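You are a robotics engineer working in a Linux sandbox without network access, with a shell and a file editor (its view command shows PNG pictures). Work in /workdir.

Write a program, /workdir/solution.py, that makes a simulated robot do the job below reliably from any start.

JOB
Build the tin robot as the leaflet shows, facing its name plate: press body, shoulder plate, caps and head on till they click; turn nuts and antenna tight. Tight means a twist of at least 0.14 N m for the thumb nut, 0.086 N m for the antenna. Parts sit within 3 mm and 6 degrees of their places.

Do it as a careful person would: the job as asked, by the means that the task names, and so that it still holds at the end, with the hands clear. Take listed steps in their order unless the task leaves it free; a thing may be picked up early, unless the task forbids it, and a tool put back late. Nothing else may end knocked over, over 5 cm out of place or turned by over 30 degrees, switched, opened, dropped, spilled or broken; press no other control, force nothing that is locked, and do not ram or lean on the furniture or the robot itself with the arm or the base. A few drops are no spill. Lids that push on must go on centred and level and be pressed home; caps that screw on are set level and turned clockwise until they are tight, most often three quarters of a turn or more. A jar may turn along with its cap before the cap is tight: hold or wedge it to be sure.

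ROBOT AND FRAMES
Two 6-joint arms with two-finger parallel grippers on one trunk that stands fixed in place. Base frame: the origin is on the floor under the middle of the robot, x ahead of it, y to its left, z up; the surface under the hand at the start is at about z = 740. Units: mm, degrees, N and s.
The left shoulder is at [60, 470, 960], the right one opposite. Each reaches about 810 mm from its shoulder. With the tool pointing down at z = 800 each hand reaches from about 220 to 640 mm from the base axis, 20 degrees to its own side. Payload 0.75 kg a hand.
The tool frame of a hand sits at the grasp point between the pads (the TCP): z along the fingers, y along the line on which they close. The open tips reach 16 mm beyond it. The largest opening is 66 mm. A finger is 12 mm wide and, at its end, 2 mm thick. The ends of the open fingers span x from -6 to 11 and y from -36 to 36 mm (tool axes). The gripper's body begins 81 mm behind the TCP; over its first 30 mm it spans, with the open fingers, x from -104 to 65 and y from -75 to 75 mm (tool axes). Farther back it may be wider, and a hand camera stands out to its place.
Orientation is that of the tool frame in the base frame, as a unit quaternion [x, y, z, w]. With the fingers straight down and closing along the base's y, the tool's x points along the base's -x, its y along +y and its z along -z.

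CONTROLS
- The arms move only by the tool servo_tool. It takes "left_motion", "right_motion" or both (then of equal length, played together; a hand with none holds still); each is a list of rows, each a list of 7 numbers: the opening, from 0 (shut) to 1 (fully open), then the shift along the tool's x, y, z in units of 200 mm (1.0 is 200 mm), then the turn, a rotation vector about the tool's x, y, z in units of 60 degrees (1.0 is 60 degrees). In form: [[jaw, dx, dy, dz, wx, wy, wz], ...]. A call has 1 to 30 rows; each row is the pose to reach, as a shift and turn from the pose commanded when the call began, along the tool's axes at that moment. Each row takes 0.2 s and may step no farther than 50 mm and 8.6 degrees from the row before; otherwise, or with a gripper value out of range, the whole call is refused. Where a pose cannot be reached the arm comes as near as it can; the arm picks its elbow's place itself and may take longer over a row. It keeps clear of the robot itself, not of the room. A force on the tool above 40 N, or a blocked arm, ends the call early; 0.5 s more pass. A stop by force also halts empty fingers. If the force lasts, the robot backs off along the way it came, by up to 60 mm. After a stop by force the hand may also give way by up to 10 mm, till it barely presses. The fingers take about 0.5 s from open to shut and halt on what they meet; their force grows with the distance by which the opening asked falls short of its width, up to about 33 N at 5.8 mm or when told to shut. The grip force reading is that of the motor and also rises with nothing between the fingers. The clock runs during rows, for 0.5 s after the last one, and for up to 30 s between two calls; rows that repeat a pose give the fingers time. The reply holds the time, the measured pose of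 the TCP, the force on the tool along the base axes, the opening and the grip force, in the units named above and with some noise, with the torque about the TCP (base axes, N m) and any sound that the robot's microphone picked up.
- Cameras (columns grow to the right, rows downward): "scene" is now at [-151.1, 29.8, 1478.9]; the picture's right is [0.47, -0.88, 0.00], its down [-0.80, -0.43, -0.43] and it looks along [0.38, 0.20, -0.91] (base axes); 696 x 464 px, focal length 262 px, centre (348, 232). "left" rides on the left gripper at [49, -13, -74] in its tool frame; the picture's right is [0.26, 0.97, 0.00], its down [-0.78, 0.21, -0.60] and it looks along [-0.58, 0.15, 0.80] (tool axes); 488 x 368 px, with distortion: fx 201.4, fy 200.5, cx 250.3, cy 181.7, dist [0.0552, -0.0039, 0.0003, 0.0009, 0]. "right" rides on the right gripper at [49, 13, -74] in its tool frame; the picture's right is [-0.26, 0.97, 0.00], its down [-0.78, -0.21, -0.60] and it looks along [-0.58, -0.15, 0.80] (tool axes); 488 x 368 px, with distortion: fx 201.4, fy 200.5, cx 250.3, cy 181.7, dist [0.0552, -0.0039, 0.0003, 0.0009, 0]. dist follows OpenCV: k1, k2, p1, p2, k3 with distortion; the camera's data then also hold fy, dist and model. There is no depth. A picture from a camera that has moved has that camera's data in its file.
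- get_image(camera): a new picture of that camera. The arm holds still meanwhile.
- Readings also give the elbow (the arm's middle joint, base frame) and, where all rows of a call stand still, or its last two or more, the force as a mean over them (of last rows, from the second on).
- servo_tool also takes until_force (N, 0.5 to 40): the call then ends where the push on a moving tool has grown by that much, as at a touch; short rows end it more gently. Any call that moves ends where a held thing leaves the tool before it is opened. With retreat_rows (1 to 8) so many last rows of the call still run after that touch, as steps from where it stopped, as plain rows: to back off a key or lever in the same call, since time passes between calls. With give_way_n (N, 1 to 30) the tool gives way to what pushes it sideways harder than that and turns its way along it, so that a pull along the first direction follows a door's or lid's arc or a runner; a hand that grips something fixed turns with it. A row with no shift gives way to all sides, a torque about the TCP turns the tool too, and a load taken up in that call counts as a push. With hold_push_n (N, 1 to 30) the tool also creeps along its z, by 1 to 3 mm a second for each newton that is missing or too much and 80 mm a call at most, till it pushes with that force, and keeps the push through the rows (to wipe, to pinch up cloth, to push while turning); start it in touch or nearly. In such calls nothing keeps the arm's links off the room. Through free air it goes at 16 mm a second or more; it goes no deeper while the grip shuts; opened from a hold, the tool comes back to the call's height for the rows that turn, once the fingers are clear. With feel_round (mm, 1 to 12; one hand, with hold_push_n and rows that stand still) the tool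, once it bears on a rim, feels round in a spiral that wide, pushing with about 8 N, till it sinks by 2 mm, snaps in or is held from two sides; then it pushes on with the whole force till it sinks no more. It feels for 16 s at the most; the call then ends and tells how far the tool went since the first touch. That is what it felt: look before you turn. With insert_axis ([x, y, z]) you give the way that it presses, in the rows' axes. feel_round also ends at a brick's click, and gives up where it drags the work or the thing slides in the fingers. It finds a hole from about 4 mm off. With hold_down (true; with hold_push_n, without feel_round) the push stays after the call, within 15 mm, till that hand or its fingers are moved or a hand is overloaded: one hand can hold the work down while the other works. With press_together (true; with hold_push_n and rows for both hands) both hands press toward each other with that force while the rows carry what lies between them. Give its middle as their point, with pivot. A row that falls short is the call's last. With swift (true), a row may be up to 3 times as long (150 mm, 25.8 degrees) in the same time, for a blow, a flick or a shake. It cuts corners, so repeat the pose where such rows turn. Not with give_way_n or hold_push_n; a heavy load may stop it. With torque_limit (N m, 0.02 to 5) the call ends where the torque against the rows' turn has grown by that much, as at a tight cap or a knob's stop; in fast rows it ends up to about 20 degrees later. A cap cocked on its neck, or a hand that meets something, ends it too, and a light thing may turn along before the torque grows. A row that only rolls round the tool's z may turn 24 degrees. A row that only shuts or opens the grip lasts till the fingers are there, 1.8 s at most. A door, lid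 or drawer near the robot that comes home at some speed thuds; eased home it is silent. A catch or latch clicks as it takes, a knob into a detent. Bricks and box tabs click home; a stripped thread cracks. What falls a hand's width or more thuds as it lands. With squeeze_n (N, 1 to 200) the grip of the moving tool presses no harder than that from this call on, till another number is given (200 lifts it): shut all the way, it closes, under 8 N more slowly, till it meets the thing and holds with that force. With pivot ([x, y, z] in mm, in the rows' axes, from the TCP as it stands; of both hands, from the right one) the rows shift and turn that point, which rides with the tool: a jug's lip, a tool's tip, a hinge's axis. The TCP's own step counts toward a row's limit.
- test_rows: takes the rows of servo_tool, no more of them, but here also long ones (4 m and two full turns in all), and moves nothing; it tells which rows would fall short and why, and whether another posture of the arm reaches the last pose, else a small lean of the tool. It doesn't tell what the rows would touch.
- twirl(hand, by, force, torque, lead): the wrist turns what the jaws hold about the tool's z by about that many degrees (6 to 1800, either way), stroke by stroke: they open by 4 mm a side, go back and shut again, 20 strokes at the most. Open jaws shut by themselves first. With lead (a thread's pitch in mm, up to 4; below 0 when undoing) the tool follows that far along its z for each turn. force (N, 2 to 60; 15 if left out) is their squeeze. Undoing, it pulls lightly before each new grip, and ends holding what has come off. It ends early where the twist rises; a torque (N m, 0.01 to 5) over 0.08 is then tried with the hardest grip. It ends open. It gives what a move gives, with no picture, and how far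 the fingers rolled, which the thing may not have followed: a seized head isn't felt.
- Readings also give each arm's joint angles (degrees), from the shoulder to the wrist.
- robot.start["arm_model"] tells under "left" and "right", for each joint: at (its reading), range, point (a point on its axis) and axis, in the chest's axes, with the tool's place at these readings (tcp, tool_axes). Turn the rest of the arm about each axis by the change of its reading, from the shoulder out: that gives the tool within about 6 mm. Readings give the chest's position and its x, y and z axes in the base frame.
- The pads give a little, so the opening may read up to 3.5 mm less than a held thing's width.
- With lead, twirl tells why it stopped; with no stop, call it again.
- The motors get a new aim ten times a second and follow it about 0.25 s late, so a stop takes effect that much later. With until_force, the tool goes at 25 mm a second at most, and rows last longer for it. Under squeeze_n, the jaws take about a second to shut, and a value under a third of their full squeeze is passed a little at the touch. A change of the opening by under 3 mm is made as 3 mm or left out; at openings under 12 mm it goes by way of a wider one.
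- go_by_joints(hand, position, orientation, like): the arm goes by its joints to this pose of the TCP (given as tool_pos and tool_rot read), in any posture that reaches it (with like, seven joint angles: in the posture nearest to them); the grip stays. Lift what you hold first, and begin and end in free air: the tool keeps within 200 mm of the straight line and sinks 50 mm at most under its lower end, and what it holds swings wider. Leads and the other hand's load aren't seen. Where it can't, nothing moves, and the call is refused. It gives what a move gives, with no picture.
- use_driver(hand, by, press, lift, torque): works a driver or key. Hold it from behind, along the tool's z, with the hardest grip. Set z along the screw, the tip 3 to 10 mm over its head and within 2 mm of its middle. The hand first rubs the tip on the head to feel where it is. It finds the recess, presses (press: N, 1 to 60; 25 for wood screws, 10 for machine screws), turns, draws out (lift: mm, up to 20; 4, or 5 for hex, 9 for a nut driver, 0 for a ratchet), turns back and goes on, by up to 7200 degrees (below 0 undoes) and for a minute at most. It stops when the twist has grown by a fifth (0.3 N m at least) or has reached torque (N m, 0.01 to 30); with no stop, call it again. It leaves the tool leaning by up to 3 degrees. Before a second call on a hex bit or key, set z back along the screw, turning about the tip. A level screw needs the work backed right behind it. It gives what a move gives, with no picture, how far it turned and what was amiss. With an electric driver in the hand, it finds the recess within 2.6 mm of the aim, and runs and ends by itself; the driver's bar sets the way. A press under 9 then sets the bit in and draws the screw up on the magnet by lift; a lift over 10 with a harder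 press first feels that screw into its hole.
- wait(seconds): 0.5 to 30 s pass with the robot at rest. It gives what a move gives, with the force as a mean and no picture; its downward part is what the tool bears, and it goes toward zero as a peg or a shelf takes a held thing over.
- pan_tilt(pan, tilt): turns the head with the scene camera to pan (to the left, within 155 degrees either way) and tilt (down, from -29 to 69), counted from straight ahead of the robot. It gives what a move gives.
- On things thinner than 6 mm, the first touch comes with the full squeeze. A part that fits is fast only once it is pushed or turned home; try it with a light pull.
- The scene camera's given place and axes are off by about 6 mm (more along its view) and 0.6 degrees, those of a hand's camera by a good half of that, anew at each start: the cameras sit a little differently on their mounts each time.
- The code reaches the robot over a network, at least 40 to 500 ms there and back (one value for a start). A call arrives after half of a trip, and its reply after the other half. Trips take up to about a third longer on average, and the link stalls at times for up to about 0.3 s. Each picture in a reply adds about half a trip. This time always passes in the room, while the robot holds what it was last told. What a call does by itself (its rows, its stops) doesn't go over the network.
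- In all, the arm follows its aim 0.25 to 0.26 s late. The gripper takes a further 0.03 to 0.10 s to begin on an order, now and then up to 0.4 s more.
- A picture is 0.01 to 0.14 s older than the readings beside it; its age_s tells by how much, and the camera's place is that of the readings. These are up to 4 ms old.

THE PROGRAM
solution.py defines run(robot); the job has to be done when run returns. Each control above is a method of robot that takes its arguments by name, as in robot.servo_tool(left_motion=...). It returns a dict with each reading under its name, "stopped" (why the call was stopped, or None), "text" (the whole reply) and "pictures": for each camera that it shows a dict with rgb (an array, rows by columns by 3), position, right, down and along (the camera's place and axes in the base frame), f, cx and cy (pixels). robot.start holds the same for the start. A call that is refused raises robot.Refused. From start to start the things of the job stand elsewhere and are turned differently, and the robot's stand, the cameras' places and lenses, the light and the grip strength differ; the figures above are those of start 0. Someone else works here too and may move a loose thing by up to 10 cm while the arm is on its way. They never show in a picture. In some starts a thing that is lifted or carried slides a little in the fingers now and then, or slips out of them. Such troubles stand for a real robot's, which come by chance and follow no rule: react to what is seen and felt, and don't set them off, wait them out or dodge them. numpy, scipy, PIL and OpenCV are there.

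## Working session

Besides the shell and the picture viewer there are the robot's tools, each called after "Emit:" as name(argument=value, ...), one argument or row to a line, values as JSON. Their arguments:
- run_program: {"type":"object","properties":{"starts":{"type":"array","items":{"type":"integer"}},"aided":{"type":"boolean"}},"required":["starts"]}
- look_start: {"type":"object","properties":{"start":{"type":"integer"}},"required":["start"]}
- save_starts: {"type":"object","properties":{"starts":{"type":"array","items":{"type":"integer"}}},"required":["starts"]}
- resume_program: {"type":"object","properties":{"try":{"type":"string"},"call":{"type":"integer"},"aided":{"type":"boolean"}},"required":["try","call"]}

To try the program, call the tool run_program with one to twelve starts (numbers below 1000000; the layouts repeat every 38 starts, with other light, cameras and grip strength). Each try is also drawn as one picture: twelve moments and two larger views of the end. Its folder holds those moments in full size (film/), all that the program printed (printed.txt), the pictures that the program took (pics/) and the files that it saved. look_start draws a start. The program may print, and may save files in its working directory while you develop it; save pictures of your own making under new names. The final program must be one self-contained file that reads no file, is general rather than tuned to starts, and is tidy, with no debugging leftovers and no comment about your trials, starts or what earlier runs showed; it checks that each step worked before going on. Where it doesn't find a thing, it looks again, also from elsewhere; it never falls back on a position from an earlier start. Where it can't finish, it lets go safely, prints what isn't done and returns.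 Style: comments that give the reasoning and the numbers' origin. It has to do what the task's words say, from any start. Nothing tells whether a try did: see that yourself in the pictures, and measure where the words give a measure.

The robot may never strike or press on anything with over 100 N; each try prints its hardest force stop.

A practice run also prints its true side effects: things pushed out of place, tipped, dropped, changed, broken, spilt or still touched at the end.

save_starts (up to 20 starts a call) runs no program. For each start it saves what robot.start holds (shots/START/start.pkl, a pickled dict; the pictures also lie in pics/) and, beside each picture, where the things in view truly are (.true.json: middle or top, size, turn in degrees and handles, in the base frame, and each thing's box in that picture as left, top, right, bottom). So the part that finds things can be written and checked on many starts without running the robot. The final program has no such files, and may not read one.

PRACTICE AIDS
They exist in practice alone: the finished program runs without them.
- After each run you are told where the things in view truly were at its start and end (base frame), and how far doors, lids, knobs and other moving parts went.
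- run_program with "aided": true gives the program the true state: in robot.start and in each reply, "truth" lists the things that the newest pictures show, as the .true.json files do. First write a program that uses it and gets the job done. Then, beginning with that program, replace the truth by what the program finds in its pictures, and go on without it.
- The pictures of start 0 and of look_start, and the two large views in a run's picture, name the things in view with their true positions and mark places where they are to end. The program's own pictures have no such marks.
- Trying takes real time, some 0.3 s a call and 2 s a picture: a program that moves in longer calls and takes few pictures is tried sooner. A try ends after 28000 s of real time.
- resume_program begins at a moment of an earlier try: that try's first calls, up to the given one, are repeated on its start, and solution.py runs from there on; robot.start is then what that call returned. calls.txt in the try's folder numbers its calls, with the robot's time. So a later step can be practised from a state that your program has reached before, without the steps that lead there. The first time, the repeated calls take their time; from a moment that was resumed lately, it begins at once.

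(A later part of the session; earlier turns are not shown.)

```bash
cd /workdir; cat src/i_build.py
```

```text
# ---------------------------------------------------------------------------
# Building: the left hand puts each part on while the right hand's camera watches from the side.
# ---------------------------------------------------------------------------

class Step:
    """One part's place in its host's frame. It goes in along `way`; `gates` are the distances
    from its place at which a hole has to meet a pin."""

    def __init__(self, kind, host, seat, gates, finish=None, stop=0.0, torque=0.0, way=-Z):
        self.kind, self.host, self.seat, self.gates = kind, host, shift(*seat), gates
        self.finish, self.stop, self.way, self.torque = finish, stop, way, torque
        self.part, self.spin, self.done = None, 0, False


# The leaflet's order. The places follow from the parts' sizes: each rests on the one before.
STEPS = (
    [('foot', 'stand', (s * 22, -5.6, 15.5), (84.5, 73, 8.5)) for s in BOTH]
    + [('leg', 'stand', (s * 22, 6, 31.5), (68.5, 57)) for s in BOTH]
    + [('hip', 'stand', (0, 6, 77.5), (22.5, 11))]
    + [('nut', 'stand', (s * 22, 6, 88.5), (11.5,), 'screw', 6.2, 0.14) for s in BOTH]
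    + [('body', 'hip', (0, 0, 5), (6.5,), 'press', 1),
       ('motor', 'body', (0, 3.8, 29), (43, 16.4)),
       ('key', 'body', (58, 3.8, 47.3), (36.7, 14.7), None, 0, 0, -X),
       ('panel', 'body', (0, -21.6, 30), (42, 35), None, 19),
       ('shoulder', 'body', (0, 0, 65.8), (6.2,), 'press')]
    + [('arm', 'shoulder', (s * 52, 0, 11.8), (23.6, 15.8)) for s in BOTH]
    + [('cap', 'shoulder', (s * 52, 0, 27.6), (7.8,), 'press') for s in BOTH]
    + [('ring', 'shoulder', (0, 0, 11.8), (21, 9.3)),
       ('head', 'shoulder', (0, 0, 22.8), (10,), 'press'),
       ('crown', 'head', (0, 0, 37.6), (17.6,)),
       ('antenna', 'head', (0, 0, 47.8), (7.4,), 'screw', 4, 0.086)])


class Builder(Handler):
    HOVER = 7.0

    def __init__(self, robot):
        super().__init__(robot)
        self.steps = [Step(*step) for step in STEPS]

    def built(self, kind):
        return next(part for part in self.kit if part.kind == kind and part.built)

    def loose(self):
        return [part for part in self.parts if part.host is None and not part.built and part.kind != 'rack']

    def corridor(self, start, end):
        """The room that the stand sweeps, turning as it may, with 10 mm to spare; and the hand's room at its end."""
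        sweep = Shape(rod(186, 0, 100, BLACK))
        return [(shift(*point, TABLE_Z), sweep) for point in np.linspace(start, end, 2 + int(np.linalg.norm(end - start) / 40))]

    def within(self, part, shapes):
        balls = moved(part.T, part.shape.balls)
        return any(shape.gaps(apply(inv(T), balls[:, :3]), balls[:, 3]).min() < 0 for T, shape in shapes)

    def choose_site(self):
        """Where to build. Twirling needs an upright hand, which reaches 560 mm at the antenna's height."""
        here = self.built('stand').T[:2, 3]
        grid = np.stack(np.meshgrid(np.arange(280, 600, 10.0), np.arange(-50, 350, 10.0)), -1).reshape(-1, 2)
        grid = np.r_[[here], grid]
        left, right = (np.linalg.norm(grid - arm.linkage.shoulder[:2], axis=1) for arm in self.arms)
        length = np.linalg.norm(grid - here, axis=1)
        costs = (0.02 * np.maximum(left - 460, 0) + 0.02 * np.maximum(right - 780, 0) + 0.003 * length + (length > 0)
                 + 100 * ((left > 515) | (left < 340) | (right > 860)))
        # The key goes in from 115 mm to the side, where the hand must still be able to lean either way.
        key = np.linalg.norm(grid + 115 * self.built('stand').T[:2, 0] - self.left.linkage.shoulder[:2], axis=1)
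        costs += 0.04 * np.maximum(key - 515, 0)
        # The right hand passes its parts over at the table's front edge, midway between the arms: that has to stay free.
        front = -self.table[np.argmin(self.table[:, 0]), 2] / self.table[:, 0].min()
        costs += 0.06 * np.maximum(220 - np.linalg.norm(grid - [max(front + 60, 300), 0], axis=1), 0)
        costs += 100 * (self.beyond_table(grid) > -90) * (length > 0)
        way = here + np.linspace(0, 1, 12)[:, None, None] * (grid - here)
        for part in self.parts:
            if part.host is None and not part.built:
                gaps = cdist(way.reshape(-1, 2), apply(part.T, part.shape.balls[:, :3])[:, :2]).min(1).reshape(12, -1)
                costs += (20 if part.kind == 'rack' else 1) * (gaps.min(0) < 100) * (length > 0)
                costs += (2 if part.kind == 'rack' else 0.3) * ramp(gaps[-1], 170, 100)
        for T, shape in self.fixtures:
            P = apply(inv(T), np.c_[grid, np.full(len(grid), TABLE_Z + 10)])
            costs += 0.2 * (30 - shape.gaps(P, np.full(len(P), 150.0)))
        return grid[np.argmin(costs)]

    def drag_stand(self, site):
        """The stand outweighs the hand's payload, so it is slid by the foot of its leading rod."""
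        arm, stand = self.left, self.built('stand')
        way = np.r_[site - stand.T[:2, 3], 0]
        ahead = max(GRIPS['stand'], key=lambda grip: stand.T[:3, :3] @ grip.centre @ way)

        others = self.obstacles([stand])
        holds = list(islice(self.holds(arm, stand, stand.T, others, [
            g for g in grasps('stand') if g.grip is ahead and abs(g.tilt) >= 20]), 40))
        for share in (1, 0.7, 0.4):
            for _, grasp in sorted(holds, key=lambda hold: hold[0] - 0.8 * min(abs(hold[1].tilt), 30)):
                if all(self.room(arm, stand, shift(*(way * share * t)) @ stand.T, grasp, others) for t in (1, 0.5)):
                    note('drag', share, grasp.spin, grasp.tilt)
                    if self.close_on(arm, stand, grasp):
                        start = arm.T
                        arm.glide(shift(*(way * share)) @ start, step=10)
                        self.lay(stand, shift(*((arm.T - start)[:3, 3] * [1, 1, 0])) @ stand.T, 8, 15)
                        arm.grip(grasp.gape)
                        arm.glide(arm.T @ shift(0, 0, -self.BACK), raised(arm.T @ shift(0, 0, -self.BACK), 45))
                        self.travel(arm, self.viewpoint(arm, stand.centre, (0, 25, -25), (0, 12, 25)), Arm.FULL)
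                        self.sight(arm, stand, 24)
                    return
        raise Trouble('the left hand can not get at the stand')

    def survey_stand(self):
        """Views of the stand from several sides place it, and teach both arms their true poses near it."""
        stand = self.built('stand')
        for arm in self.arms:
            facing = heading(stand.centre - arm.linkage.shoulder)
            views = [(0, 10, 260), (-70, 0, 210), (70, 0, 210), (0, 0, 170)] if arm is self.left else [(0, 35, 260), (-45, 45, 230), (45, 45, 230)]
            for yaw, pitch, distance in views:
                q = arm.posture(self.aimed(arm, stand.centre, downward(stand.centre, facing + yaw, pitch), distance))
                if q is not None and self.gaps(arm, arm.balls(q), self.obstacles(), ()).min() > 15:
                    self.travel(arm, q, Arm.FULL)
                    self.sight(arm, stand, 24)
            self.park(arm)

    def prepare_site(self):
        stand = self.built('stand')
        for _ in range(4):
            site = self.choose_site()
            note('site', site, stand.T[:2, 3])
            if np.linalg.norm(site - stand.T[:2, 3]) < 25:
                break
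            corridor = self.corridor(stand.T[:2, 3], site)
            for part in self.loose():
                if self.within(part, corridor):
                    self.fetch(part, self.upright_grasps(part), corridor)
            self.drag_stand(site)
        self.survey_stand()
        self.clear_shadow()

    def clear_shadow(self):
        """Moves away the parts that no hand could get at once the robot has grown beside them."""
        stand = self.built('stand')
        places, robot = {'stand': stand.T}, []
        for step in self.steps:
            places[step.kind] = places[step.host] @ step.seat
            for part in self.loose():
                if part.kind == step.kind and np.linalg.norm(part.centre - stand.centre) < 240:
                    finals, fixtures = self.upright_grasps(part), self.fixtures
                    try:
                        self.fixtures = fixtures + robot
                        self.next_move(part, finals)
                        continue
                    except Trouble:
                        note('shadowed', part.kind, part.centre)
                    finally:
                        self.fixtures = fixtures
                    self.fetch(part, finals, [(stand.T, Shape(rod(300, 0, 250, BLACK)))])
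            robot.append((places[step.kind], SHAPES[step.kind]))

    def upright_grasps(self, part):
        return [g for g in grasps(part.kind) if g.grip.final and not g.tilt]

    def goal(self, step, distance=0.0, spin=0.0):
        """The pose that the step's part is to have, this far before its place."""
        return self.built(step.host).T @ shift(*(-step.way * distance)) @ step.seat @ turn(Z, spin)

    def stroke(self, step, H, grip, spin, spare):
        """How good it is to put the part on with the tool at H in its frame; None if it can't be done.

        A plan keeps some degrees and millimetres to `spare`, since the part will sit a little otherwise in the hand."""
        arm, way, stop = self.left, [], step.stop + grip.short
        for distance in (step.gates[0] + 20, step.gates[0], (step.gates[0] + stop) / 2, stop):
            way.append(arm.posture(self.goal(step, distance, spin) @ H, way[-1] if way else None, spare))
            if way[-1] is None:
                return None
        balls = np.concatenate([arm.balls(q, grip.width + 6) for q in way])
        gap = self.gaps(arm, balls, self.obstacles([step.part]), ()).min()
        if gap < spare - 4.5:
            return None
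        # The other camera sees most when it looks between the fingers; a twirl needs the wrist's roll both ways.
        side = (self.goal(step, 0, spin) @ H)[:3, 0] @ unit((self.goal(step)[:3, 3] - self.right.linkage.shoulder) * [1, 1, 0])
        return 2 * min(gap, 8) + 8 * abs(side) - abs(way[0][5]) / (6 if step.finish == 'screw' else 20), way[0]

    def best_spin(self, step, H, grip, spare):
        options = [(self.stroke(step, H, grip, spin, spare), spin) for spin in range(0, 360, REPEAT.get(step.kind, 360))]
        return max(((found[0], spin) for found, spin in options if found), default=(0, None))[1]

    def final_grasps(self, step):
        @cache
        def serves(grip, spin, tilt):
            return self.best_spin(step, Grasp(grip, spin, tilt).H, grip, 3.5) is not None

        steepest = 30 if step.kind in RACKED else 0
        return [g for g in grasps(step.kind) if g.grip.final and abs(g.tilt) <= steepest + 20 * g.grip.flat
                and serves(g.grip, g.spin % REPEAT.get(step.kind, 360), g.tilt)]

    def tool_at(self, step, distance, offset=np.zeros(6)):
        """The tool's pose that holds the part this far before its place, off by a small step in the host's axes."""
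        goal = self.goal(step, distance)
        return goal @ from_step(offset) @ turn(Z, step.spin) @ inv(step.part.T) @ self.left.T

    def whereabouts(self, step):
        """How far the part is before its place, and its step from the line that it should go along."""
        error = to_step(inv(self.goal(step)) @ step.part.T @ turn(Z, -step.spin))
        distance = -error[:3] @ step.way
        error[:3] += distance * step.way
        return distance, error

    def push(self, step):
        return -self.left.force @ self.goal(step)[:3, :3] @ step.way

    def neighbours(self, step):
        """What is measured along with the step's part: its host first."""
        host = self.built(step.host)
        return [host] + [part for part in self.parts if part.built and part is not host and part is not step.part
                         and np.linalg.norm(part.centre - self.goal(step)[:3, 3]) < part.shape.radius + 45]

    def line_up(self, step, viewers, distance):
        """Holds the part still, this far before its place, and measures it and the host with both cameras."""
        arm = self.left
        for _ in range(3):
            self.gauge(viewers, step.part, self.neighbours(step))
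            now, error = self.whereabouts(step)
            note('  lined up', now, error, np.sqrt(np.diag(self.belief.doubt([Back(link) for link in self.built(step.host).chain[::-1]] + step.part.chain))))
            if np.linalg.norm(error[:3]) < 2.5 and np.linalg.norm(error[3:]) < 2 and abs(now - distance) < 4:
                return
            arm.land(self.tool_at(step, distance + 8), self.tool_at(step, distance), 2)

    def peck(self, step, gate):
        """Tries the gate straight on. A part that is blocked stays at the gate and presses with some 9 N."""
        self.left.land(self.tool_at(step, gate + 5, self.lead), self.tool_at(step, gate - 4.2, self.lead), 1.6, free=False)
        if 0.5 < gate - self.whereabouts(step)[0] < 2.3:
            # It is on a chamfer or in a tight hole, and gets twice the push.
            self.left.glide(self.tool_at(step, gate - 8, self.lead), step=2)
        distance, error = self.whereabouts(step)
        note('  peck depth %.1f push %.1f' % (gate - distance, self.push(step)), error, self.lead[:3])
        if distance > gate - 2.3:
            self.lead[:3] = np.clip(self.lead[:3] - 0.5 * error[:3], -0.8, 0.8)
        return distance < gate - 2.3

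    def scrub(self, step, gate):
        """Slides the blocked part round in widening circles, with a slight twist to and fro, till it sinks."""
        arm = self.left
        across = np.array([axis for axis in np.eye(3) if not axis @ step.way])
        blocked = self.whereabouts(step)[0]
        for radius in np.arange(0.5, 3.1, 0.5):
            angles = np.linspace(0, 2 * math.pi, 9 + int(5 * radius)) + 4 * radius
            path = [arm.posture(self.tool_at(step, blocked - 3.8, np.r_[
                radius * np.array([math.cos(a), math.sin(a)]) @ across, step.way * 0.6 * radius * math.sin(3 * a)]), None, 0.5)
                for a in angles]
            if any(q is None for q in path):
                break
            leans = np.clip(np.gradient(path, axis=0) / 0.02, -1, 1)
            arm.play([arm.command(q, lean) for q, lean in zip(path, leans)])
            arm.lean = leans[-1]
            distance, error = self.whereabouts(step)
            note('  scrub', radius, 'depth %.1f push %.1f' % (blocked - distance, self.push(step)), error, arm.force)
            if distance < blocked - 1.5:
                self.lead[:3] = error[:3]
                return True
        return False

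    def enter(self, step, gate, viewers):
        """Gets the hole onto its pin."""
        for _ in range(3):
            if self.peck(step, gate) or self.peck(step, gate) or self.scrub(step, gate):
                return
            self.lead = np.zeros(6)
            self.left.glide(self.tool_at(step, gate + 4), step=4)
            self.gauge(viewers, step.part, self.neighbours(step))
        raise Trouble('the %s does not go in' % step.kind)

    def slide(self, step, distance):
        arm = self.left
        arm.glide(self.tool_at(step, distance, self.lead), step=4)
        note('  slid', distance, *self.whereabouts(step), self.push(step))

    def present(self, part):
        """The hand that holds a flat part sees it edge on, so the other camera is shown its face."""
        arm, spot = self.left, self.built('stand').T[:3, 3] + 215 * Z
        facing = heading(spot - self.right.linkage.shoulder)
        postures = [arm.posture(downward(spot, facing + yaw)) for yaw in (-75, -105, 75, 105)]
        self.travel(arm, min((q for q in postures if q is not None), key=lambda q: abs(q[5])))
        if self.watch(self.right, part.centre, [part]):
            self.belief.loosen(part.guess, [1, 0, 2, 0, 3, 0])
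            self.gauge([self.right], part, enough=0.8)

    def approach(self, step):
        """Brings the held part before its first gate, and the right camera beside it."""
        arm, part = self.left, step.part
        if part.kind in RACKED and not arm.grasp.grip.flat:
            self.present(part)
        H = inv(part.T) @ arm.T
        spin = self.best_spin(step, H, arm.grasp.grip, 0.5)
        if spin is None:
            raise Trouble('the %s can not go on as it is held' % part.kind)
        step.spin, gate = spin, step.gates[0]
        self.travel(arm, self.stroke(step, H, arm.grasp.grip, step.spin, 0.5)[1])
        self.gauge([arm], part, self.neighbours(step))
        arm.land(self.tool_at(step, gate + 16), self.tool_at(step, gate + self.HOVER), 2)
        postures = [arm.posture(self.tool_at(step, d), None, 0.5) for d in (gate / 2, step.stop, gate + 25)]
        point = apply(self.goal(step, 0.7 * gate), part.shape.centre * [1, 1, 0])
        watched = self.watch(self.right, point, [part, self.built(step.host)], [q for q in postures if q is not None])
        return [arm] + [self.right] * watched

    def feed(self, step, viewers):
        for gate in step.gates:
            if self.whereabouts(step)[0] > gate + 8:
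                self.slide(step, gate + 4)
            self.enter(step, gate, viewers)
        self.slide(step, step.stop + self.left.grasp.grip.short - 1.5)

    def tuck_in(self, step):
        """The panel's slot leaves it 0.5 mm each way, and a corner that catches would swing it in the fingers.

        So one corner goes in first, leaning on the front wall and then on the slot's end, which guide the rest."""
        arm, (wall, slot) = self.left, step.gates
        side = min(BOTH, key=lambda s: self.tool_at(step, wall, np.r_[0, 0, 0, 0, s * 12, 0])[2, 2]
                   + 9 * (arm.posture(self.tool_at(step, wall, np.r_[0, 0, 0, 0, s * 14, 0])) is None))
        corner = shift(side * step.part.shape.high[0])

        def at(distance, x, y, tilt):
            return self.tool_at(step, distance, to_step(shift(side * x, y) @ corner @ turn(Y, side * tilt) @ inv(corner)))

        arm.land(at(wall + 8, -4, 1.5, 12), at(slot + 3.5, -4, 1.5, 12), 2, free=False)
        note('  tuck', *self.whereabouts(step), arm.force)
        arm.glide(at(slot + 3.5, -4, -1.8, 12), at(slot - 5, -4, -1.5, 12), step=1.5)
        note('  tuck', *self.whereabouts(step), arm.force)
        arm.glide(at(slot - 5, 1.5, -1.2, 9), at(slot - 5, 2.2, -1, 0), at(slot - 10, 1, -0.5, 0), at(step.stop, 0, 0, 0), step=1.5)
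        note('  tuck', *self.whereabouts(step), arm.force)

    def put_on(self, step):
        """Brings the part onto its pins, and checks with both cameras that it has not just slid in the fingers."""
        arm, part = self.left, step.part
        viewers = self.approach(step)
        for _ in range(3):
            self.line_up(step, viewers, step.gates[0] + self.HOVER)
            self.lead = np.zeros(6)
            if part.kind == 'panel':
                self.tuck_in(step)
            else:
                self.feed(step, viewers)
            self.belief.loosen(part.guess, [0.5, 0, 1.5, 0, 3, 0])
            self.gauge(viewers, part, self.neighbours(step))
            distance, error = self.whereabouts(step)
            note('  in place', distance, error)
            enough = step.gates[-1] - 3 if step.finish == 'press' else step.stop + arm.grasp.grip.short + 2.5
            # Of a key that is in, only half of its round wing shows, which tells its angle poorly.
            if distance < enough and np.linalg.norm(error[:3]) < 3 and np.linalg.norm(error[3:]) < (20 if part.kind == 'key' else 6):
                return viewers
            self.draw_out(step)
        raise Trouble('the %s stops %.0f mm short of its place' % (part.kind, distance))

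    def draw_out(self, step):
        way = self.goal(step)[:3, :3] @ step.way
        length = step.gates[0] + self.HOVER + 5 - self.whereabouts(step)[0]
        self.left.glide(shift(*(-way * length)) @ self.left.T, step=6)

    def seat(self, step, spread, distance=0.0):
        """From now on the step's part counts as a piece of the robot."""
        self.put(step.part, self.built(step.host), shift(*(-step.way * distance)) @ step.seat, spread)
        step.part.built, step.spin = True, 0

    def leave(self, step):
        """Lets go of the part in its place."""
        arm, grip = self.left, self.left.grasp.grip
        self.seat(step, [0.7, 0.7, 1.5, 0.7, 0.7, 2.5], grip.short)
        self.let_go(arm, grip.width + (5 if grip.short else 10), max(step.gates[0] - 20, 0) + 35)

    def locate(self, step, viewers):
        """Measures the part where it sits, or else higher up on its pins. Returns False if it is seen at neither."""
        part, others = step.part, self.neighbours(step)
        self.belief.loosen(self.built('stand').guess, [0.5, 0.5, 0, 0, 0, 0.4])
        for viewer in viewers:
            viewer.shoot()
        start, before, results = self.belief.save(), self.whereabouts(step)[0], []
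        for distance in [before, *np.arange(0, step.gates[0] + 4, 4)]:
            self.belief.restore(start)
            if results:
                self.belief.loosen(part.guess, [1, 1, 2, 2, 2, 4])
                part.guess.move([*step.way * (before - distance), 0, 0, 0])
            results.append((self.fit(viewers, [part] + others, (8, 4, 2))[part], self.belief.save()))
            if results[-1][0] > 0.6 or len(results) == 1 and part in self.hidden:
                self.belief.restore(results[-1][1])
                note('placed', step.kind, results[-1][0], *self.whereabouts(step))
                return True
        found, best = max(results, key=lambda result: result[0] + 0.08 * (result is results[0]))
        self.belief.restore(best)
        note('placed', step.kind, found, *self.whereabouts(step))
        return found > FOUND

    def misfit(self, step):
        """How far the part is off its place, as a share of the 3 mm and 6 degrees that the job allows."""
        distance, error = self.whereabouts(step)
        error[5] *= REPEAT.get(step.kind) != ROUND
        return max(math.hypot(distance, *error[:3]) / 3, np.linalg.norm(error[3:]) / 6)

    def hover(self, step):
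        """Brings the open hand over a part that sits on the robot. Returns False if there is no room to grip it."""
        arm, part = self.left, step.part
        obstacles, options = self.obstacles([part, part.host]), self.upright_grasps(part)
        options += [g for g in grasps(part.kind) if part.kind in RACKED and 0 < abs(g.tilt) <= 20]
        options = [Grasp(g.grip, g.spin, g.tilt, room=10) for g in options if not g.skew]
        for _, grasp in self.best_holds(arm, part, obstacles, options):
            self.park(self.right)
            self.travel(arm, arm.posture(part.T @ grasp.H @ shift(0, 0, -self.BACK), None, 0.5), Arm.FULL)
            arm.grasp = grasp
            return True
        return False

    def take_hold(self, step):
        T = step.part.T @ self.left.grasp.H
        self.left.land(T @ shift(0, 0, -30), T, 4, self.left.grasp.gape)

    def nudge(self, step, excess):
        """Grips the part and moves it to its place, and farther by a share `excess`, as the fingers and the pile give."""
        arm, part = self.left, step.part
        self.take_hold(step)
        arm.grip(0)
        distance, error = self.whereabouts(step)
        error[5] *= REPEAT.get(step.kind) != ROUND
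        arm.glide(self.tool_at(step, -1.5, -error * [0, 0, 0, 0, 0, excess]), step=2)
        note('  nudged', step.kind, distance, error, arm.force)
        self.seat(step, [0.7, 0.7, 1.5, 1, 1, 3])
        self.let_go(arm, arm.grasp.gape, self.BACK)

    def verify(self, step, viewers):
        """Sees to it that a part that was let go sits in its place. Returns False if it isn't there at all."""
        if viewers and self.locate(step, viewers) and self.misfit(step) < 0.6:
            return True
        if not self.hover(step):
            return self.locate(step, [self.left])
        for excess in (0.5, 1.2, 2, None):
            if not self.locate(step, [self.left]):
                return False
            if self.misfit(step) < 0.6 or excess is None:
                break
            self.nudge(step, excess)
        if self.misfit(step) > 1:
            print('The %s could not be set quite in its place.' % step.kind)
        return True

    def screw(self, step):
        """Runs the part down its thread in strokes of the wrist, then tightens it by the torque that is read."""
        arm, part, stand = self.left, step.part, self.built('stand')
        gape, sense = arm.grasp.grip.width + 14, arm.linkage.sign
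        arm.grip(gape)
        self.park(self.right)
        for _ in range(16):
            if not arm.sure:
                arm.regain_aim()
            arm.roll(-165 - sense * arm.aim[5], 23.5)
            # A stroke may rock the stand along by some millimetres, so it is measured anew.
            self.belief.loosen(stand.guess, [2, 2, 0, 0, 0, 1.5])
            self.belief.loosen(part.guess, [0, 0, 1, 0, 0, 0])
            self.look([arm], self.neighbours(step) + [part], reaches=(8, 4, 2), search=16)
            # With the fingertips 6 mm over the seat, the pads hold the part all the way down its thread.
            axis = self.goal(step)
            ahead = unit(np.cross(arm.T[:3, 1], -axis[:3, 2]))
            T = pose(apply(axis, [0, 0, 6 + 16.2]), np.c_[ahead, np.cross(ahead, axis[:3, 2]), -axis[:3, 2]])
            arm.land(raised(T, 6), T, 2, free=False)
            arm.lean = np.zeros(6)
            # This squeeze slips at about 1.6 times the torque that is asked for, which spares the thread.
            arm.play([arm.command(arm.posture(T, None, 0.5), arm.lean)] * 3, 0, squeeze_n=round(2700 * step.torque / arm.grasp.grip.width))
            stopped = arm.roll(300, 16, torque_limit=0.08)
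            note('  stroke', self.whereabouts(step)[0], arm.T[:3, 3] - T[:3, 3], arm.opening, arm.q[5], arm.twist, stopped)
            if stopped and self.tighten(step):
                self.let_go(arm, gape, 40)
                return
            arm.grip(gape)
        raise Trouble('the %s does not get tight' % step.kind)

    def tighten(self, step):
        """The wrist's own friction reads as up to 0.08 N m, and the reading scatters by 0.03 N m."""
        arm, twists = self.left, []
        arm.grip(0, squeeze_n=200)
        while len(twists) < 9 and abs(arm.aim[5]) < 170:
            arm.roll(3, 1.5)
            twists.append(arm.twist)
            note('  twist', arm.twist, arm.q[5], arm.aim[5])
            if len(twists) > 1 and np.mean(twists[-2:]) > step.torque + 0.12:
                return True
        return False

    def press(self, step):
        """Push fits take up to 25 N; the push stays under the 40 N at which the robot stops by itself."""
        arm = self.left
        way = self.goal(step)[:3, :3] @ step.way
        rest = arm.command(arm.posture(self.tool_at(step, 0, self.lead), None, 0.5), arm.lean)
        for force in range(14, 60, 7):
            if not arm.clicks and self.push(step) < 31:
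                arm.play([rest + arm.bend(way * force)] * 2)
                note('  press', force, *self.whereabouts(step), arm.force)
        arm.play([rest])
        if not arm.clicks:
            raise Trouble('the %s does not click' % step.kind)
```

```bash
cd /workdir; cat src/h_handle.py src/j_job.py
```

```text
# ---------------------------------------------------------------------------
# Picking parts up and setting them down, till the left hand holds one as it is to go on.
# ---------------------------------------------------------------------------

PAD = np.array([3.0, 0.0, 12.2])    # The middle of the pads in the tool's axes, 4 mm from the fingertips.
STEEPEST = 56                       # With more lean than this, the cameras come down to the table.


class Grip:
    """Two faces to take a part by. A grip that isn't `final` only serves to move or turn the part.

    A `flat` grip is for a thin part that has fallen over: the fingertips' corners take it by its edges.
    With it, the part has to be let go `short` of its place, as the fingers are in the way."""

    def __init__(self, centre, axis, width, final=True, room=22.0, pad=PAD, flat=False, short=0.0):
        self.centre, self.axis, self.width, self.final = np.array(centre, float), axis, width, final
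        self.room, self.pad, self.flat, self.short = room, pad, flat, short


ON_AXIS = PAD * [0, 1, 1]           # What is to be twirled has to sit on the wrist's axis.
GRIPS = {
    # A rod slips out of the narrow fingertips when the stand is slid, so it is taken 16 mm deeper, and aslant.
    'stand': [Grip((s * 22, 6, 41), X, 5.6, room=14, pad=PAD - 16 * Z) for s in BOTH],
    'foot': [Grip((0, 0, 9), Y, 56.4), Grip((0, 0, 9), X, 31.4, False)],
    'leg': [Grip((0, 0, 36), X, 24)],
    'hip': [Grip((0, 0, 9.8), Y, 45.1, room=12)],
    'nut': [Grip((0, 0, 8.5), X, 19.4, pad=ON_AXIS)],
    # The body lies on its only side that is narrow enough for the fingers, so it is turned by a side wall.
    'body': [Grip((0, 0, 62), Y, 56)] + [Grip((s * 38, -13, 66), X, 4, False, 18) for s in BOTH],
    'motor': [Grip((0, 0, 30), X, 35.2), Grip((0, 0, 30), Y, 25.3), Grip((0, 0, 17), X, 35.2, False),
              Grip((0, 0, 17), Y, 25.3, False)],
    # Held at the outer end of its wing, the key leaves room for a hand that leans over the body.
    'key': [Grip((2, 0, 4), Y, 3.8), Grip((6, 0, 9), Y, 3.8), Grip((0, 0, 10), X, 25.4, room=14, flat=True, short=11.5)],
    'panel': [Grip((0, 0, 30), Y, 3.8), Grip((0, 0, 29), X, 55.8, flat=True)],
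    'shoulder': [Grip((0, 0, 29), Y, 11.8), Grip((0, 0, 29), X, 11.8)],
    'arm': [Grip((0, 0, 8.5), X, 20.8), Grip((0, -30, 8), X, 14.3, False)],
    'cap': [Grip((0, 0, 6.5), X, 21)],
    'ring': [Grip((0, 0, 6), X, 29.8)],
    'head': [Grip((0, 0, 28), Y, 41.6), Grip((0, 0, 20.3), X, 53.8, False)],
    'crown': [Grip((0, 0, 6), X, 31.4)],
    'antenna': [Grip((0, 0, 8.5), X, 17.4, pad=ON_AXIS)],
}


class Grasp:
    """A grip with a direction for the hand; H is the tool's pose in the part's frame.

    The hand is spun about the part's z, skewed off the faces, and tilted about the line that it shuts on.
    A slewed grasp is also turned off the faces about the direction `up`; it only serves to fetch a far part nearer."""

    def __init__(self, grip, spin, tilt, skew=0, slew=0, up=Z, room=None):
        self.grip, self.spin, self.tilt, self.skew, self.slew = grip, spin, tilt, skew, slew
        self.across = turn(Z, spin)[:3, :3] @ grip.axis
        axes = turn(up, slew)[:3, :3] @ np.c_[np.cross(self.across, -Z), self.across, -Z]
        self.H = pose(grip.centre, axes) @ turn(X, skew) @ turn(Y, tilt) @ shift(*-grip.pad)
        self.gape = min(grip.width / math.cos(slew * RAD) + (room or grip.room) + 0.3 * abs(slew), Arm.FULL)


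@cache
def grasps(kind):
    spins = range(0, 360, ROUND if REPEAT.get(kind) == ROUND or kind == 'stand' else 180)
    # What stands in the rack can't be turned, but has some play in its slot; a skew gives 20 mm more reach.
    skews = (0, -6, 6) if kind in RACKED else (0,)
    tilts = [*range(-170, 181, 10), -45, 45]
    return [Grasp(grip, spin, tilt, skew) for grip in GRIPS[kind] for spin in spins for tilt in tilts for skew in skews
            if not grip.flat or abs(tilt) >= 40 and not skew]


class Handler(Finder):
    BACK = 45.0     # The hand looks from this far before a grasp, and leaves by as much.

    def tool_for(self, P, grasp):
        """The tool's pose for a grasp, lifted where a fingertip would come within 1.3 mm of the table."""
        T = P @ grasp.H
        lowest = apply(T, [(x, y * grasp.grip.width / 2, 16.2) for x in (-1.3, 8.6) for y in BOTH])[:, 2].min()
        return raised(T, np.clip(TABLE_Z + 1.3 - lowest, 0, 7 if grasp.grip.flat else 3))

    def room(self, arm, part, P, grasp, obstacles):
        """The readings for a grasp of the part at P, and the least gap on the way in; None if it can't be done."""
        T = self.tool_for(P, grasp)
        q = arm.posture(T)
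        if q is None:
            return None
        way = [q] + [arm.posture(U, q, 2.0) for U in (T @ shift(0, 0, -20), T @ shift(0, 0, -self.BACK), raised(T, 30))]
        if any(p is None for p in way):
            return None
        gape = grasp.gape
        balls = np.concatenate([arm.balls(p, gape) for p in way[:3]])
        if balls[:, 2].min() < TABLE_Z + 1.5 or part.shape.gaps(apply(inv(P), balls[:, :3]), balls[:, 3]).min() < 0:
            return None
        # The fingertips may come close to the table; for this test they are lifted off it.
        balls[:, 2] = np.maximum(balls[:, 2], np.where(balls[:, 3] < 5, TABLE_Z + 12, 0))
        gap = self.gaps(arm, balls, obstacles, ()).min()
        return (q, gap) if gap > 2.5 else None

    def holds(self, arm, part, P, obstacles, options):
        """Yields those of the grasps that the arm can take the part by, with their costs; upright and near ones first."""
        if not options:
            return
        tools = P @ np.array([g.H for g in options])
        wrists = tools[:, :3, 3] - tools[:, :3, 2] * arm.linkage.hand - arm.linkage.shoulder
        lean, span = np.degrees(np.arccos(np.clip(-tools[:, 2, 2], -1, 1))), np.linalg.norm(wrists, axis=1)
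        # The camera is best on the shoulder's side of the hand, where the wrist's roll is in its middle.
        roll = np.abs(wrap(np.degrees(np.arctan2(-tools[:, 1, 0], -tools[:, 0, 0]) - np.arctan2(wrists[:, 1], wrists[:, 0]))))
        costs = lean + 0.1 * roll + 0.3 * np.maximum(span - 560, 0) + 0.2 * np.maximum(300 - span, 0)
        costs += [6 * abs(grasp.skew) + abs(grasp.slew) + 3 * GRIPS[part.kind].index(grasp.grip)
                  + 100 * grasp.grip.flat for grasp in options]
        for k in np.argsort(costs):
            if lean[k] < STEEPEST and span[k] < 605 and abs(tools[k, 2, 1]) < 0.2:
                found = self.room(arm, part, P, options[k], obstacles)
                if found:
                    yield costs[k] + 3 * max(10 - found[1], 0), options[k]

    def best_holds(self, arm, part, obstacles, options, count=8):
        return sorted(islice(self.holds(arm, part, part.T, obstacles, options), count), key=lambda hold: hold[0])

    def spots(self, part, arm, obstacles):
        """Free places on the table for the part: near it, and well within the left arm's reach."""
        grid = np.stack(np.meshgrid(np.arange(200, 720, 15.0), np.arange(-600, 850, 15.0)), -1).reshape(-1, 2)
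        radius = np.linalg.norm(np.sort(part.shape.high - part.shape.low)[1:]) / 2
        grid = grid[self.beyond_table(grid) < -min(radius, 35) - 20]
        P, gaps = np.c_[grid, np.full(len(grid), TABLE_Z + 10)], np.full(len(grid), 30.0)
        for T, shape in obstacles:
            gaps = np.minimum(gaps, shape.gaps(apply(inv(T), P), np.full(len(P), radius)))
        reach, own = (np.linalg.norm(grid - a.linkage.shoulder[:2], axis=1) for a in (self.left, arm))
        costs = (0.15 * np.linalg.norm(grid - part.centre[:2], axis=1) - 2 * gaps + np.maximum(reach - 520, 0)
                 + 0.5 * np.maximum(320 - reach, 0) + 0.3 * np.maximum(own - 560, 0))
        chosen = []
        for k in np.argsort(costs):
            if gaps[k] > 10 and own[k] < 720 and all(np.linalg.norm(grid[k] - spot) > 35 for spot in chosen):
                chosen.append(grid[k])
                if len(chosen) == 30:
                    break
        return chosen

    def places(self, arm, part, grasp, up, spot, obstacles):
        """Yields the poses in which the arm can set the part down from this grasp, with `up` upward."""
        if grasp.H[:3, 2] @ up > -math.cos(STEEPEST * RAD):
            return
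        options = []
        for yaw in range(0, 360, 20):
            P = shift(*spot) @ turn(Z, yaw) @ resting(part.shape, up)
            T = P @ grasp.H
            if np.linalg.norm(T[:3, 3] - T[:3, 2] * arm.linkage.hand - arm.linkage.shoulder) < 605:
                q = arm.posture(T)
                if q is not None:
                    options.append((abs(q[3]) + 0.3 * abs(q[5]) + 2 * max(45 - q[2], 0) + max(30 - q[4], 0), yaw, P))
        for _, _, P in sorted(options)[:10]:
            found = self.room(arm, part, P, grasp, obstacles)
            if found and found[1] > 6:
                yield P

    def next_move(self, part, finals, keep_out=()):
        """The arm and the grasp for the part's next move, and where to set it down (None: it stays in the hand).

        `finals` are the grasps that the part can go on with. With `keep_out`, it only has to leave those shapes."""
        obstacles = self.obstacles([part, part.host])
        if not keep_out:
            for _, grasp in self.best_holds(self.left, part, obstacles, finals):
                return self.left, grasp, None
        up, later, every = part.T[2, :3], self.obstacles([part]) + list(keep_out), grasps(part.kind)
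        righting = [grasp for grasp in every if grasp.H[2, 2] < -math.cos(52 * RAD)]

        def upright(grasp):
            # Where the hand would have to lean by over 45 degrees, the part is set down aslant and rocks upright.
            way = -grasp.H[:3, 2]
            return turn(np.cross(Z, way), angle_between(way, Z) - 40)[:3, 2] if way[2] < 0.7 else Z

        def can(arms, P, options):
            return any(next(self.holds(arm, part, P, later, options), None) for arm in arms)

        def nearer(P):
            reach, was = (np.linalg.norm((T[:3, 3] - self.left.linkage.shoulder)[:2]) for T in (P, part.T))
            return up[2] < 0.9 or bool(keep_out) or reach < was - 40 or can([self.left], P, every[::7]) and not can([self.left], part.T, every)

        # In the order of how much a move gains: which grasps serve, which way is up then, and what must hold there.
        aims = [(righting, upright, lambda P: can([self.left], P, finals)), (righting, upright, nearer)]
        if part.kind in RACKED and up[2] < 0.9:
            aims = [(every, lambda grasp: up, lambda P: can([self.left], P, finals))]
        if up[2] < -0.5:
            aims.append((every, lambda grasp: unit(-grasp.H[:3, 2] * [1, 1, 0]), lambda P: True))
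        if up[2] < 0.9:
            aims.append((every, lambda grasp: up, lambda P: can(self.arms, P, righting)))
        slewed = (Grasp(g.grip, g.spin, g.tilt, 0, slew, up) for g in every for slew in (0, -15, 15, -30, 30, -45, 45)
                  if abs(g.across @ up) < 0.1 and g.H[:3, 2] @ up < -0.5 and part.host is None)
        aims.append((slewed, lambda grasp: up, lambda P: can(self.arms, P, righting)))
        for options, upward, serves in aims:
            options = list(options)
            picks = [(cost, arm, grasp) for arm in self.arms for cost, grasp in self.best_holds(arm, part, obstacles, options)]
            # A hand that leans reaches farther, so such grasps are tried too, after the best.
            picks += [(cost + 100, arm, grasp) for arm in self.arms for cost, grasp in
                      self.best_holds(arm, part, obstacles, [g for g in options if abs(g.tilt) >= 30], 4)]
            spots = {arm: self.spots(part, arm, later) for arm in {pick[1] for pick in picks}}
            for first, last in ((0, 4), (4, 30)):
                for _, arm, grasp in sorted(picks, key=lambda pick: pick[0]):
                    for spot in spots[arm][first:last]:
                        tries = 1 if REPEAT.get(part.kind) == ROUND and upward(grasp) is Z else 5
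                        for P in islice(self.places(arm, part, grasp, upward(grasp), spot, later), tries):
                            if serves(settled(part.shape, P)):
                                return arm, grasp, P
        raise Trouble('no hand can get at the %s' % part.kind)

    def sight(self, arm, part, search):
        """Measures a loose part from where the hand is."""
        self.belief.loosen(part.guess, [1, 1, 0, 0, 0, 1.5] if part.host is None else np.full(6, 0.3))
        together = [part] + [part.host] * (part.host is not None)
        if self.look([arm], together, reaches=(8, 4, 2), search=search)[part] < FOUND + 0.1:
            if part.built and part.host:
                raise Trouble('the %s is not seen in its place' % part.kind)
            self.seek(arm, part)

    def close_on(self, arm, part, grasp):
        """Grips the part. Returns False, with the hand still empty, if the part isn't where it was."""
        planned, grip = part.T, grasp.grip
        self.park(arm.other)
        self.travel(arm, arm.posture(self.tool_for(planned, grasp) @ shift(0, 0, -self.BACK), None, 0.5), Arm.FULL)
        for search in (24, 0, 0):
            before = part.T
            self.sight(arm, part, search)
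            T = self.tool_for(part.T, grasp)
            if (np.linalg.norm(part.centre - apply(planned, part.shape.centre)) > 25
                    or not self.room(arm, part, part.T, grasp, self.obstacles([part, part.host]))):
                return False
            change = to_step(inv(before) @ part.T)
            if np.linalg.norm(change[:3]) < 3 and np.linalg.norm(change[3:]) < 6:
                break
            arm.glide(T @ shift(0, 0, -35))
        part.ups = RESTS[part.kind]
        # On a part that lies flat, the fingertips brush the table.
        T = raised(T, -2 * grip.flat)
        arm.land(T @ shift(0, 0, -30), T, 5, grasp.gape, not grip.flat)
        miss = to_step(inv(T) @ arm.T)
        note('  grasp miss', miss, arm.force, arm.bias)
        if miss[2] < -4 - grip.flat:
            arm.glide(T @ shift(0, 0, -self.BACK))
            raise Trouble('the fingers met something on the way to the %s' % part.kind)
        arm.grip(0)
        for height in (2, 4):
            # Fingers that stay too wide have caught a wider step of the part, just below the grip.
            if arm.opening > grip.width + 1.5 and not grasp.slew and not grip.flat:
                note('  too wide', arm.opening)
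                arm.grip(grasp.gape)
                arm.land(raised(T, height + 8), raised(T, height), 3)
                arm.grip(0)
        # The pads give, so the opening reads up to 3.5 mm under the width.
        if not max(grip.width - 5, 0.3) < arm.opening < (grasp.gape - 3 if grasp.slew else grip.width + 1.5):
            width = arm.opening
            arm.grip(grasp.gape)
            arm.glide(arm.T @ shift(0, 0, -self.BACK))
            raise Trouble('the fingers shut to %.1f mm on the %s' % (width, part.kind))
        return True

    def pick(self, arm, part, grasp):
        if not self.close_on(arm, part, grasp):
            return False
        # The shutting fingers centre the part and square it up.
        held, grip = inv(arm.T) @ part.T, grasp.grip
        middle, across = apply(held, grip.centre), held[:3, :3] @ grasp.across
        squared = turn(np.cross(across, Y), angle_between(across, Y) * (0.6 if grasp.slew else 1))
        held = shift(middle[0], 0, middle[2]) @ squared @ shift(*-middle) @ held
        self.put(part, arm, held, [1.2, 0.3, 0.8, 1.5, 2, 1], grip.pad)
        arm.grasp = grasp
        arm.glide(raised(arm.T, 30), step=10)
        self.gauge([arm], part)
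        return True

    def empty(self, arm):
        return arm.opening < max(arm.grasp.grip.width - 6, 0.3)

    def gauge(self, viewers, part, beside=(), enough=0.62):
        """Measures how the part sits in the hand. Till `enough` of its edges are found, it tries slides and swings."""
        arm = part.host
        if self.empty(arm):
            raise Trouble('the %s has left the fingers' % part.kind)
        if arm.grasp.slew:
            return
        for viewer in viewers:
            viewer.shoot()
        self.belief.loosen(part.guess, [0.6, 0.1, 0.6, 0.5, 1, 0.3])
        start, results = self.belief.save(), []
        slides = [(0, 0, 0)] + [(x, z, a) for a in (0, -12, 12) for x, z in ((0, 4), (4, 2), (-4, 2), (0, 8), (0, -4))]
        for x, z, angle in slides:
            self.belief.restore(start)
            if results:
                self.belief.loosen(part.guess, [2, 0.5, 2, 2, 6, 2])
                part.guess.move([x, 0, z, 0, angle, 0])
            results.append((self.fit(viewers, [part, *beside], (8, 4, 2))[part], self.belief.save()))
            if results[-1][0] > enough:
                break
            if len(results) == 1 and part in self.hidden:
                return
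        found, best = max(results, key=lambda result: result[0] + 0.08 * (result is results[0]))
        self.belief.restore(best)
        note('  in hand', to_step(arm.grasp.H @ inv(arm.T) @ part.T), arm.opening)
        if found < FOUND:
            raise Trouble('the %s is not seen in the fingers' % part.kind)

    def let_go(self, arm, gape, back):
        arm.grip(gape)
        arm.glide(arm.T @ shift(0, 0, -back), step=12)

    def lowered(self, arm, P):
        """The part's pose P, turned about the upright so that the hand keeps the heading that was planned for it."""
        M = P @ arm.grasp.H @ inv(arm.T) @ arm.held.T @ inv(P)
        middle = shift(*apply(P, arm.held.shape.centre))
        return middle @ turn(Z, heading([M[0, 0] + M[1, 1], M[1, 0] - M[0, 1]])) @ inv(middle) @ P

    def set_down(self, arm, P, blind=False):
        part = arm.held
        start = arm.posture(raised(self.lowered(arm, P) @ inv(part.T) @ arm.T, 25), None, 0.5)
        if start is None:
            raise Trouble('the %s can not be set down as it is held' % part.kind)
        self.travel(arm, start)
        if not blind:
            self.gauge([arm], part)
        P = self.lowered(arm, P)
        T = P @ inv(part.T) @ arm.T
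        # It is aimed 1 mm into the table, so that the part surely stands before the fingers open.
        arm.land(raised(T, 15), raised(T, -1), 3, free=False)
        note('  set down miss', to_step(inv(T) @ arm.T), arm.force)
        P = shift(*((part.centre - apply(P, part.shape.centre)) * [1, 1, 0])) @ P
        self.lay(part, settled(part.shape, P), 2, 3 + abs(arm.grasp.slew) / 2)
        self.let_go(arm, arm.grasp.gape, self.BACK)
        if part.kind in RACKED and part.T[2, 2] > 0.5:
            self.lose(part)
            raise Trouble('the %s had to be laid on the table' % part.kind)

    def put_away(self, arm):
        """Sets down what the hand holds, whichever way it can; how it then lies has to be seen anew."""
        part = arm.held
        obstacles = self.obstacles()
        spots = self.spots(part, arm, obstacles)
        for up in [Z, *RESTS[part.kind]]:
            for P in islice((P for spot in spots for P in self.places(arm, part, arm.grasp, up, spot, obstacles)), 1):
                self.set_down(arm, P, blind=True)
                part.ups = RESTS[part.kind]
                return
        raise Trouble('there is no place to set the %s down' % part.kind)

    def fetch(self, part, finals, keep_out=()):
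        """Moves the part till the left hand holds it by a final grasp, or till it has left the shapes `keep_out`."""
        for _ in range(8):
            arm, grasp, place = self.next_move(part, finals, keep_out)
            note('move', part.kind, arm.side, grasp.grip.centre, grasp.spin, grasp.tilt, part.centre, place is not None and place[:3, 3])
            if self.pick(arm, part, grasp):
                if place is None:
                    return
                self.set_down(arm, place)
                if keep_out:
                    return
        raise Trouble('the %s could not be brought to hand' % part.kind)


# ---------------------------------------------------------------------------
# The job: the leaflet's steps in turn, each tried again from a fresh look when it fails.
# ---------------------------------------------------------------------------

class Job(Builder):
    TRIES = 7

    def choose(self, step):
        """The nearest loose part for the step, after a look at the table."""
        kin = [part for part in self.kit if part.kind == step.kind and not part.built]
        self.take_stock([])
        if not any(part in self.parts for part in kin):
            self.take_stock([part.root for part in kin])
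        kin = [part for part in kin if part in self.parts]
        if not kin:
            raise Trouble('the %s was not found' % step.kind)
        return min(kin, key=lambda part: np.linalg.norm(part.centre - self.left.linkage.shoulder))

    def set_up(self):
        self.take_stock(self.kit)
        if not self.built('stand').guess:
            raise Trouble('the stand was not found')
        self.prepare_site()
        note_stage(self, 'set up')

    def carry_out(self, step):
        """Takes up the step where the last attempt left it."""
        arm, viewers = self.left, []
        if not (step.part and step.part.built):
            if not arm.held:
                step.part = self.choose(step)
                self.fetch(step.part, self.final_grasps(step))
                arm.clicks = 0
                note_stage(self, 'held ' + step.kind)
            viewers = self.put_on(step)
            if step.finish == 'press':
                self.press(step)
            if step.finish == 'screw':
                self.seat(step, [0.3, 0.3, 1, 0.3, 0.3, 1], step.stop)
            else:
                self.leave(step)
        elif step.finish == 'screw':
            if not self.hover(step):
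                raise Trouble('the left hand can not get at the %s again' % step.kind)
            self.locate(step, [arm])
            self.take_hold(step)
        if step.finish == 'screw':
            self.screw(step)
        elif not self.verify(step, viewers):
            self.look_for(step)
        self.park(self.right)
        step.done = True
        note_stage(self, 'done ' + step.kind)

    def look_for(self, step):
        """The part is not seen in its place. If it isn't on the table either, the light has hidden it."""
        part = step.part
        part.built = False
        self.lose(part)
        self.take_stock([part])
        if part.guess:
            raise Trouble('the %s has fallen off' % part.kind)
        print('The %s is not clearly seen in its place, but it is nowhere else.' % part.kind)
        self.seat(step, [0.7, 0.7, 1.5, 0.7, 0.7, 2.5])

    def straighten(self):
        """Tightening the antenna swings the head round in its neck; the arms have as much play."""
        for step in reversed(self.steps):
            if step.kind in ('head', 'arm'):
                self.belief.loosen(step.part.guess, [0.7, 0.7, 0.7, 1, 1, 3])
                self.verify(step, [])

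    def back_off(self, arm):
        """Draws an empty hand out from between things, along its fingers if it can."""
        if arm.jaw < arm.opening + 2:
            arm.grip(arm.opening + 12)
        if self.gaps(arm, arm.balls(), self.obstacles()).min() < 15:
            for T in (arm.T @ shift(0, 0, -35), raised(arm.T, 35)):
                if arm.posture(T, arm.q, 0.5) is not None:
                    arm.glide(T, step=10)
                    break

    def recover(self, thorough):
        """Brings both hands into free air, empty. What came from the rack can't stand, so it is kept at first."""
        step = next((step for step in self.steps if not step.done), None)
        for arm in self.arms:
            part = arm.held
            if part and self.empty(arm):
                self.lose(part)
            if not arm.held:
                self.back_off(arm)
            elif step and part is step.part and self.built(step.host).guess:
                distance, error = self.whereabouts(step)
                if distance < step.gates[0] + self.HOVER and np.linalg.norm(error[:3]) < 15:
                    self.draw_out(step)
        for arm in self.arms:
            if arm.held and (thorough or arm.held.kind not in RACKED):
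                self.put_away(arm)

    def attempt(self, action, *arguments):
        for tries in range(self.TRIES):
            try:
                if tries:
                    self.recover(tries > 1)
                return action(*arguments)
            except (Trouble, ArithmeticError, LookupError, ValueError) as trouble:
                print('Trouble: %s.' % trouble)
                note_error(trouble)
                note_stage(self, 'TROUBLE %s' % trouble)
        raise Trouble('it failed %d times over' % self.TRIES)

    def finish(self):
        self.recover(True)
        for arm in self.arms:
            self.park(arm)

    def run(self):
        try:
            self.attempt(self.set_up)
            for step in self.steps:
                if not step.done:
                    self.attempt(self.carry_out, step)
            self.attempt(self.straighten)
            print('The robot is built.')
        except Trouble as trouble:
            left = [step.kind for step in self.steps if not step.done] or ['the squaring of the head']
            print('Giving up, as %s. Not done: %s.' % (trouble, ', '.join(left)))
        try:
            self.attempt(self.finish)
        except Trouble:
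            print('The hands could not be taken clear.')


def run(robot):
    Job(robot).run()
```

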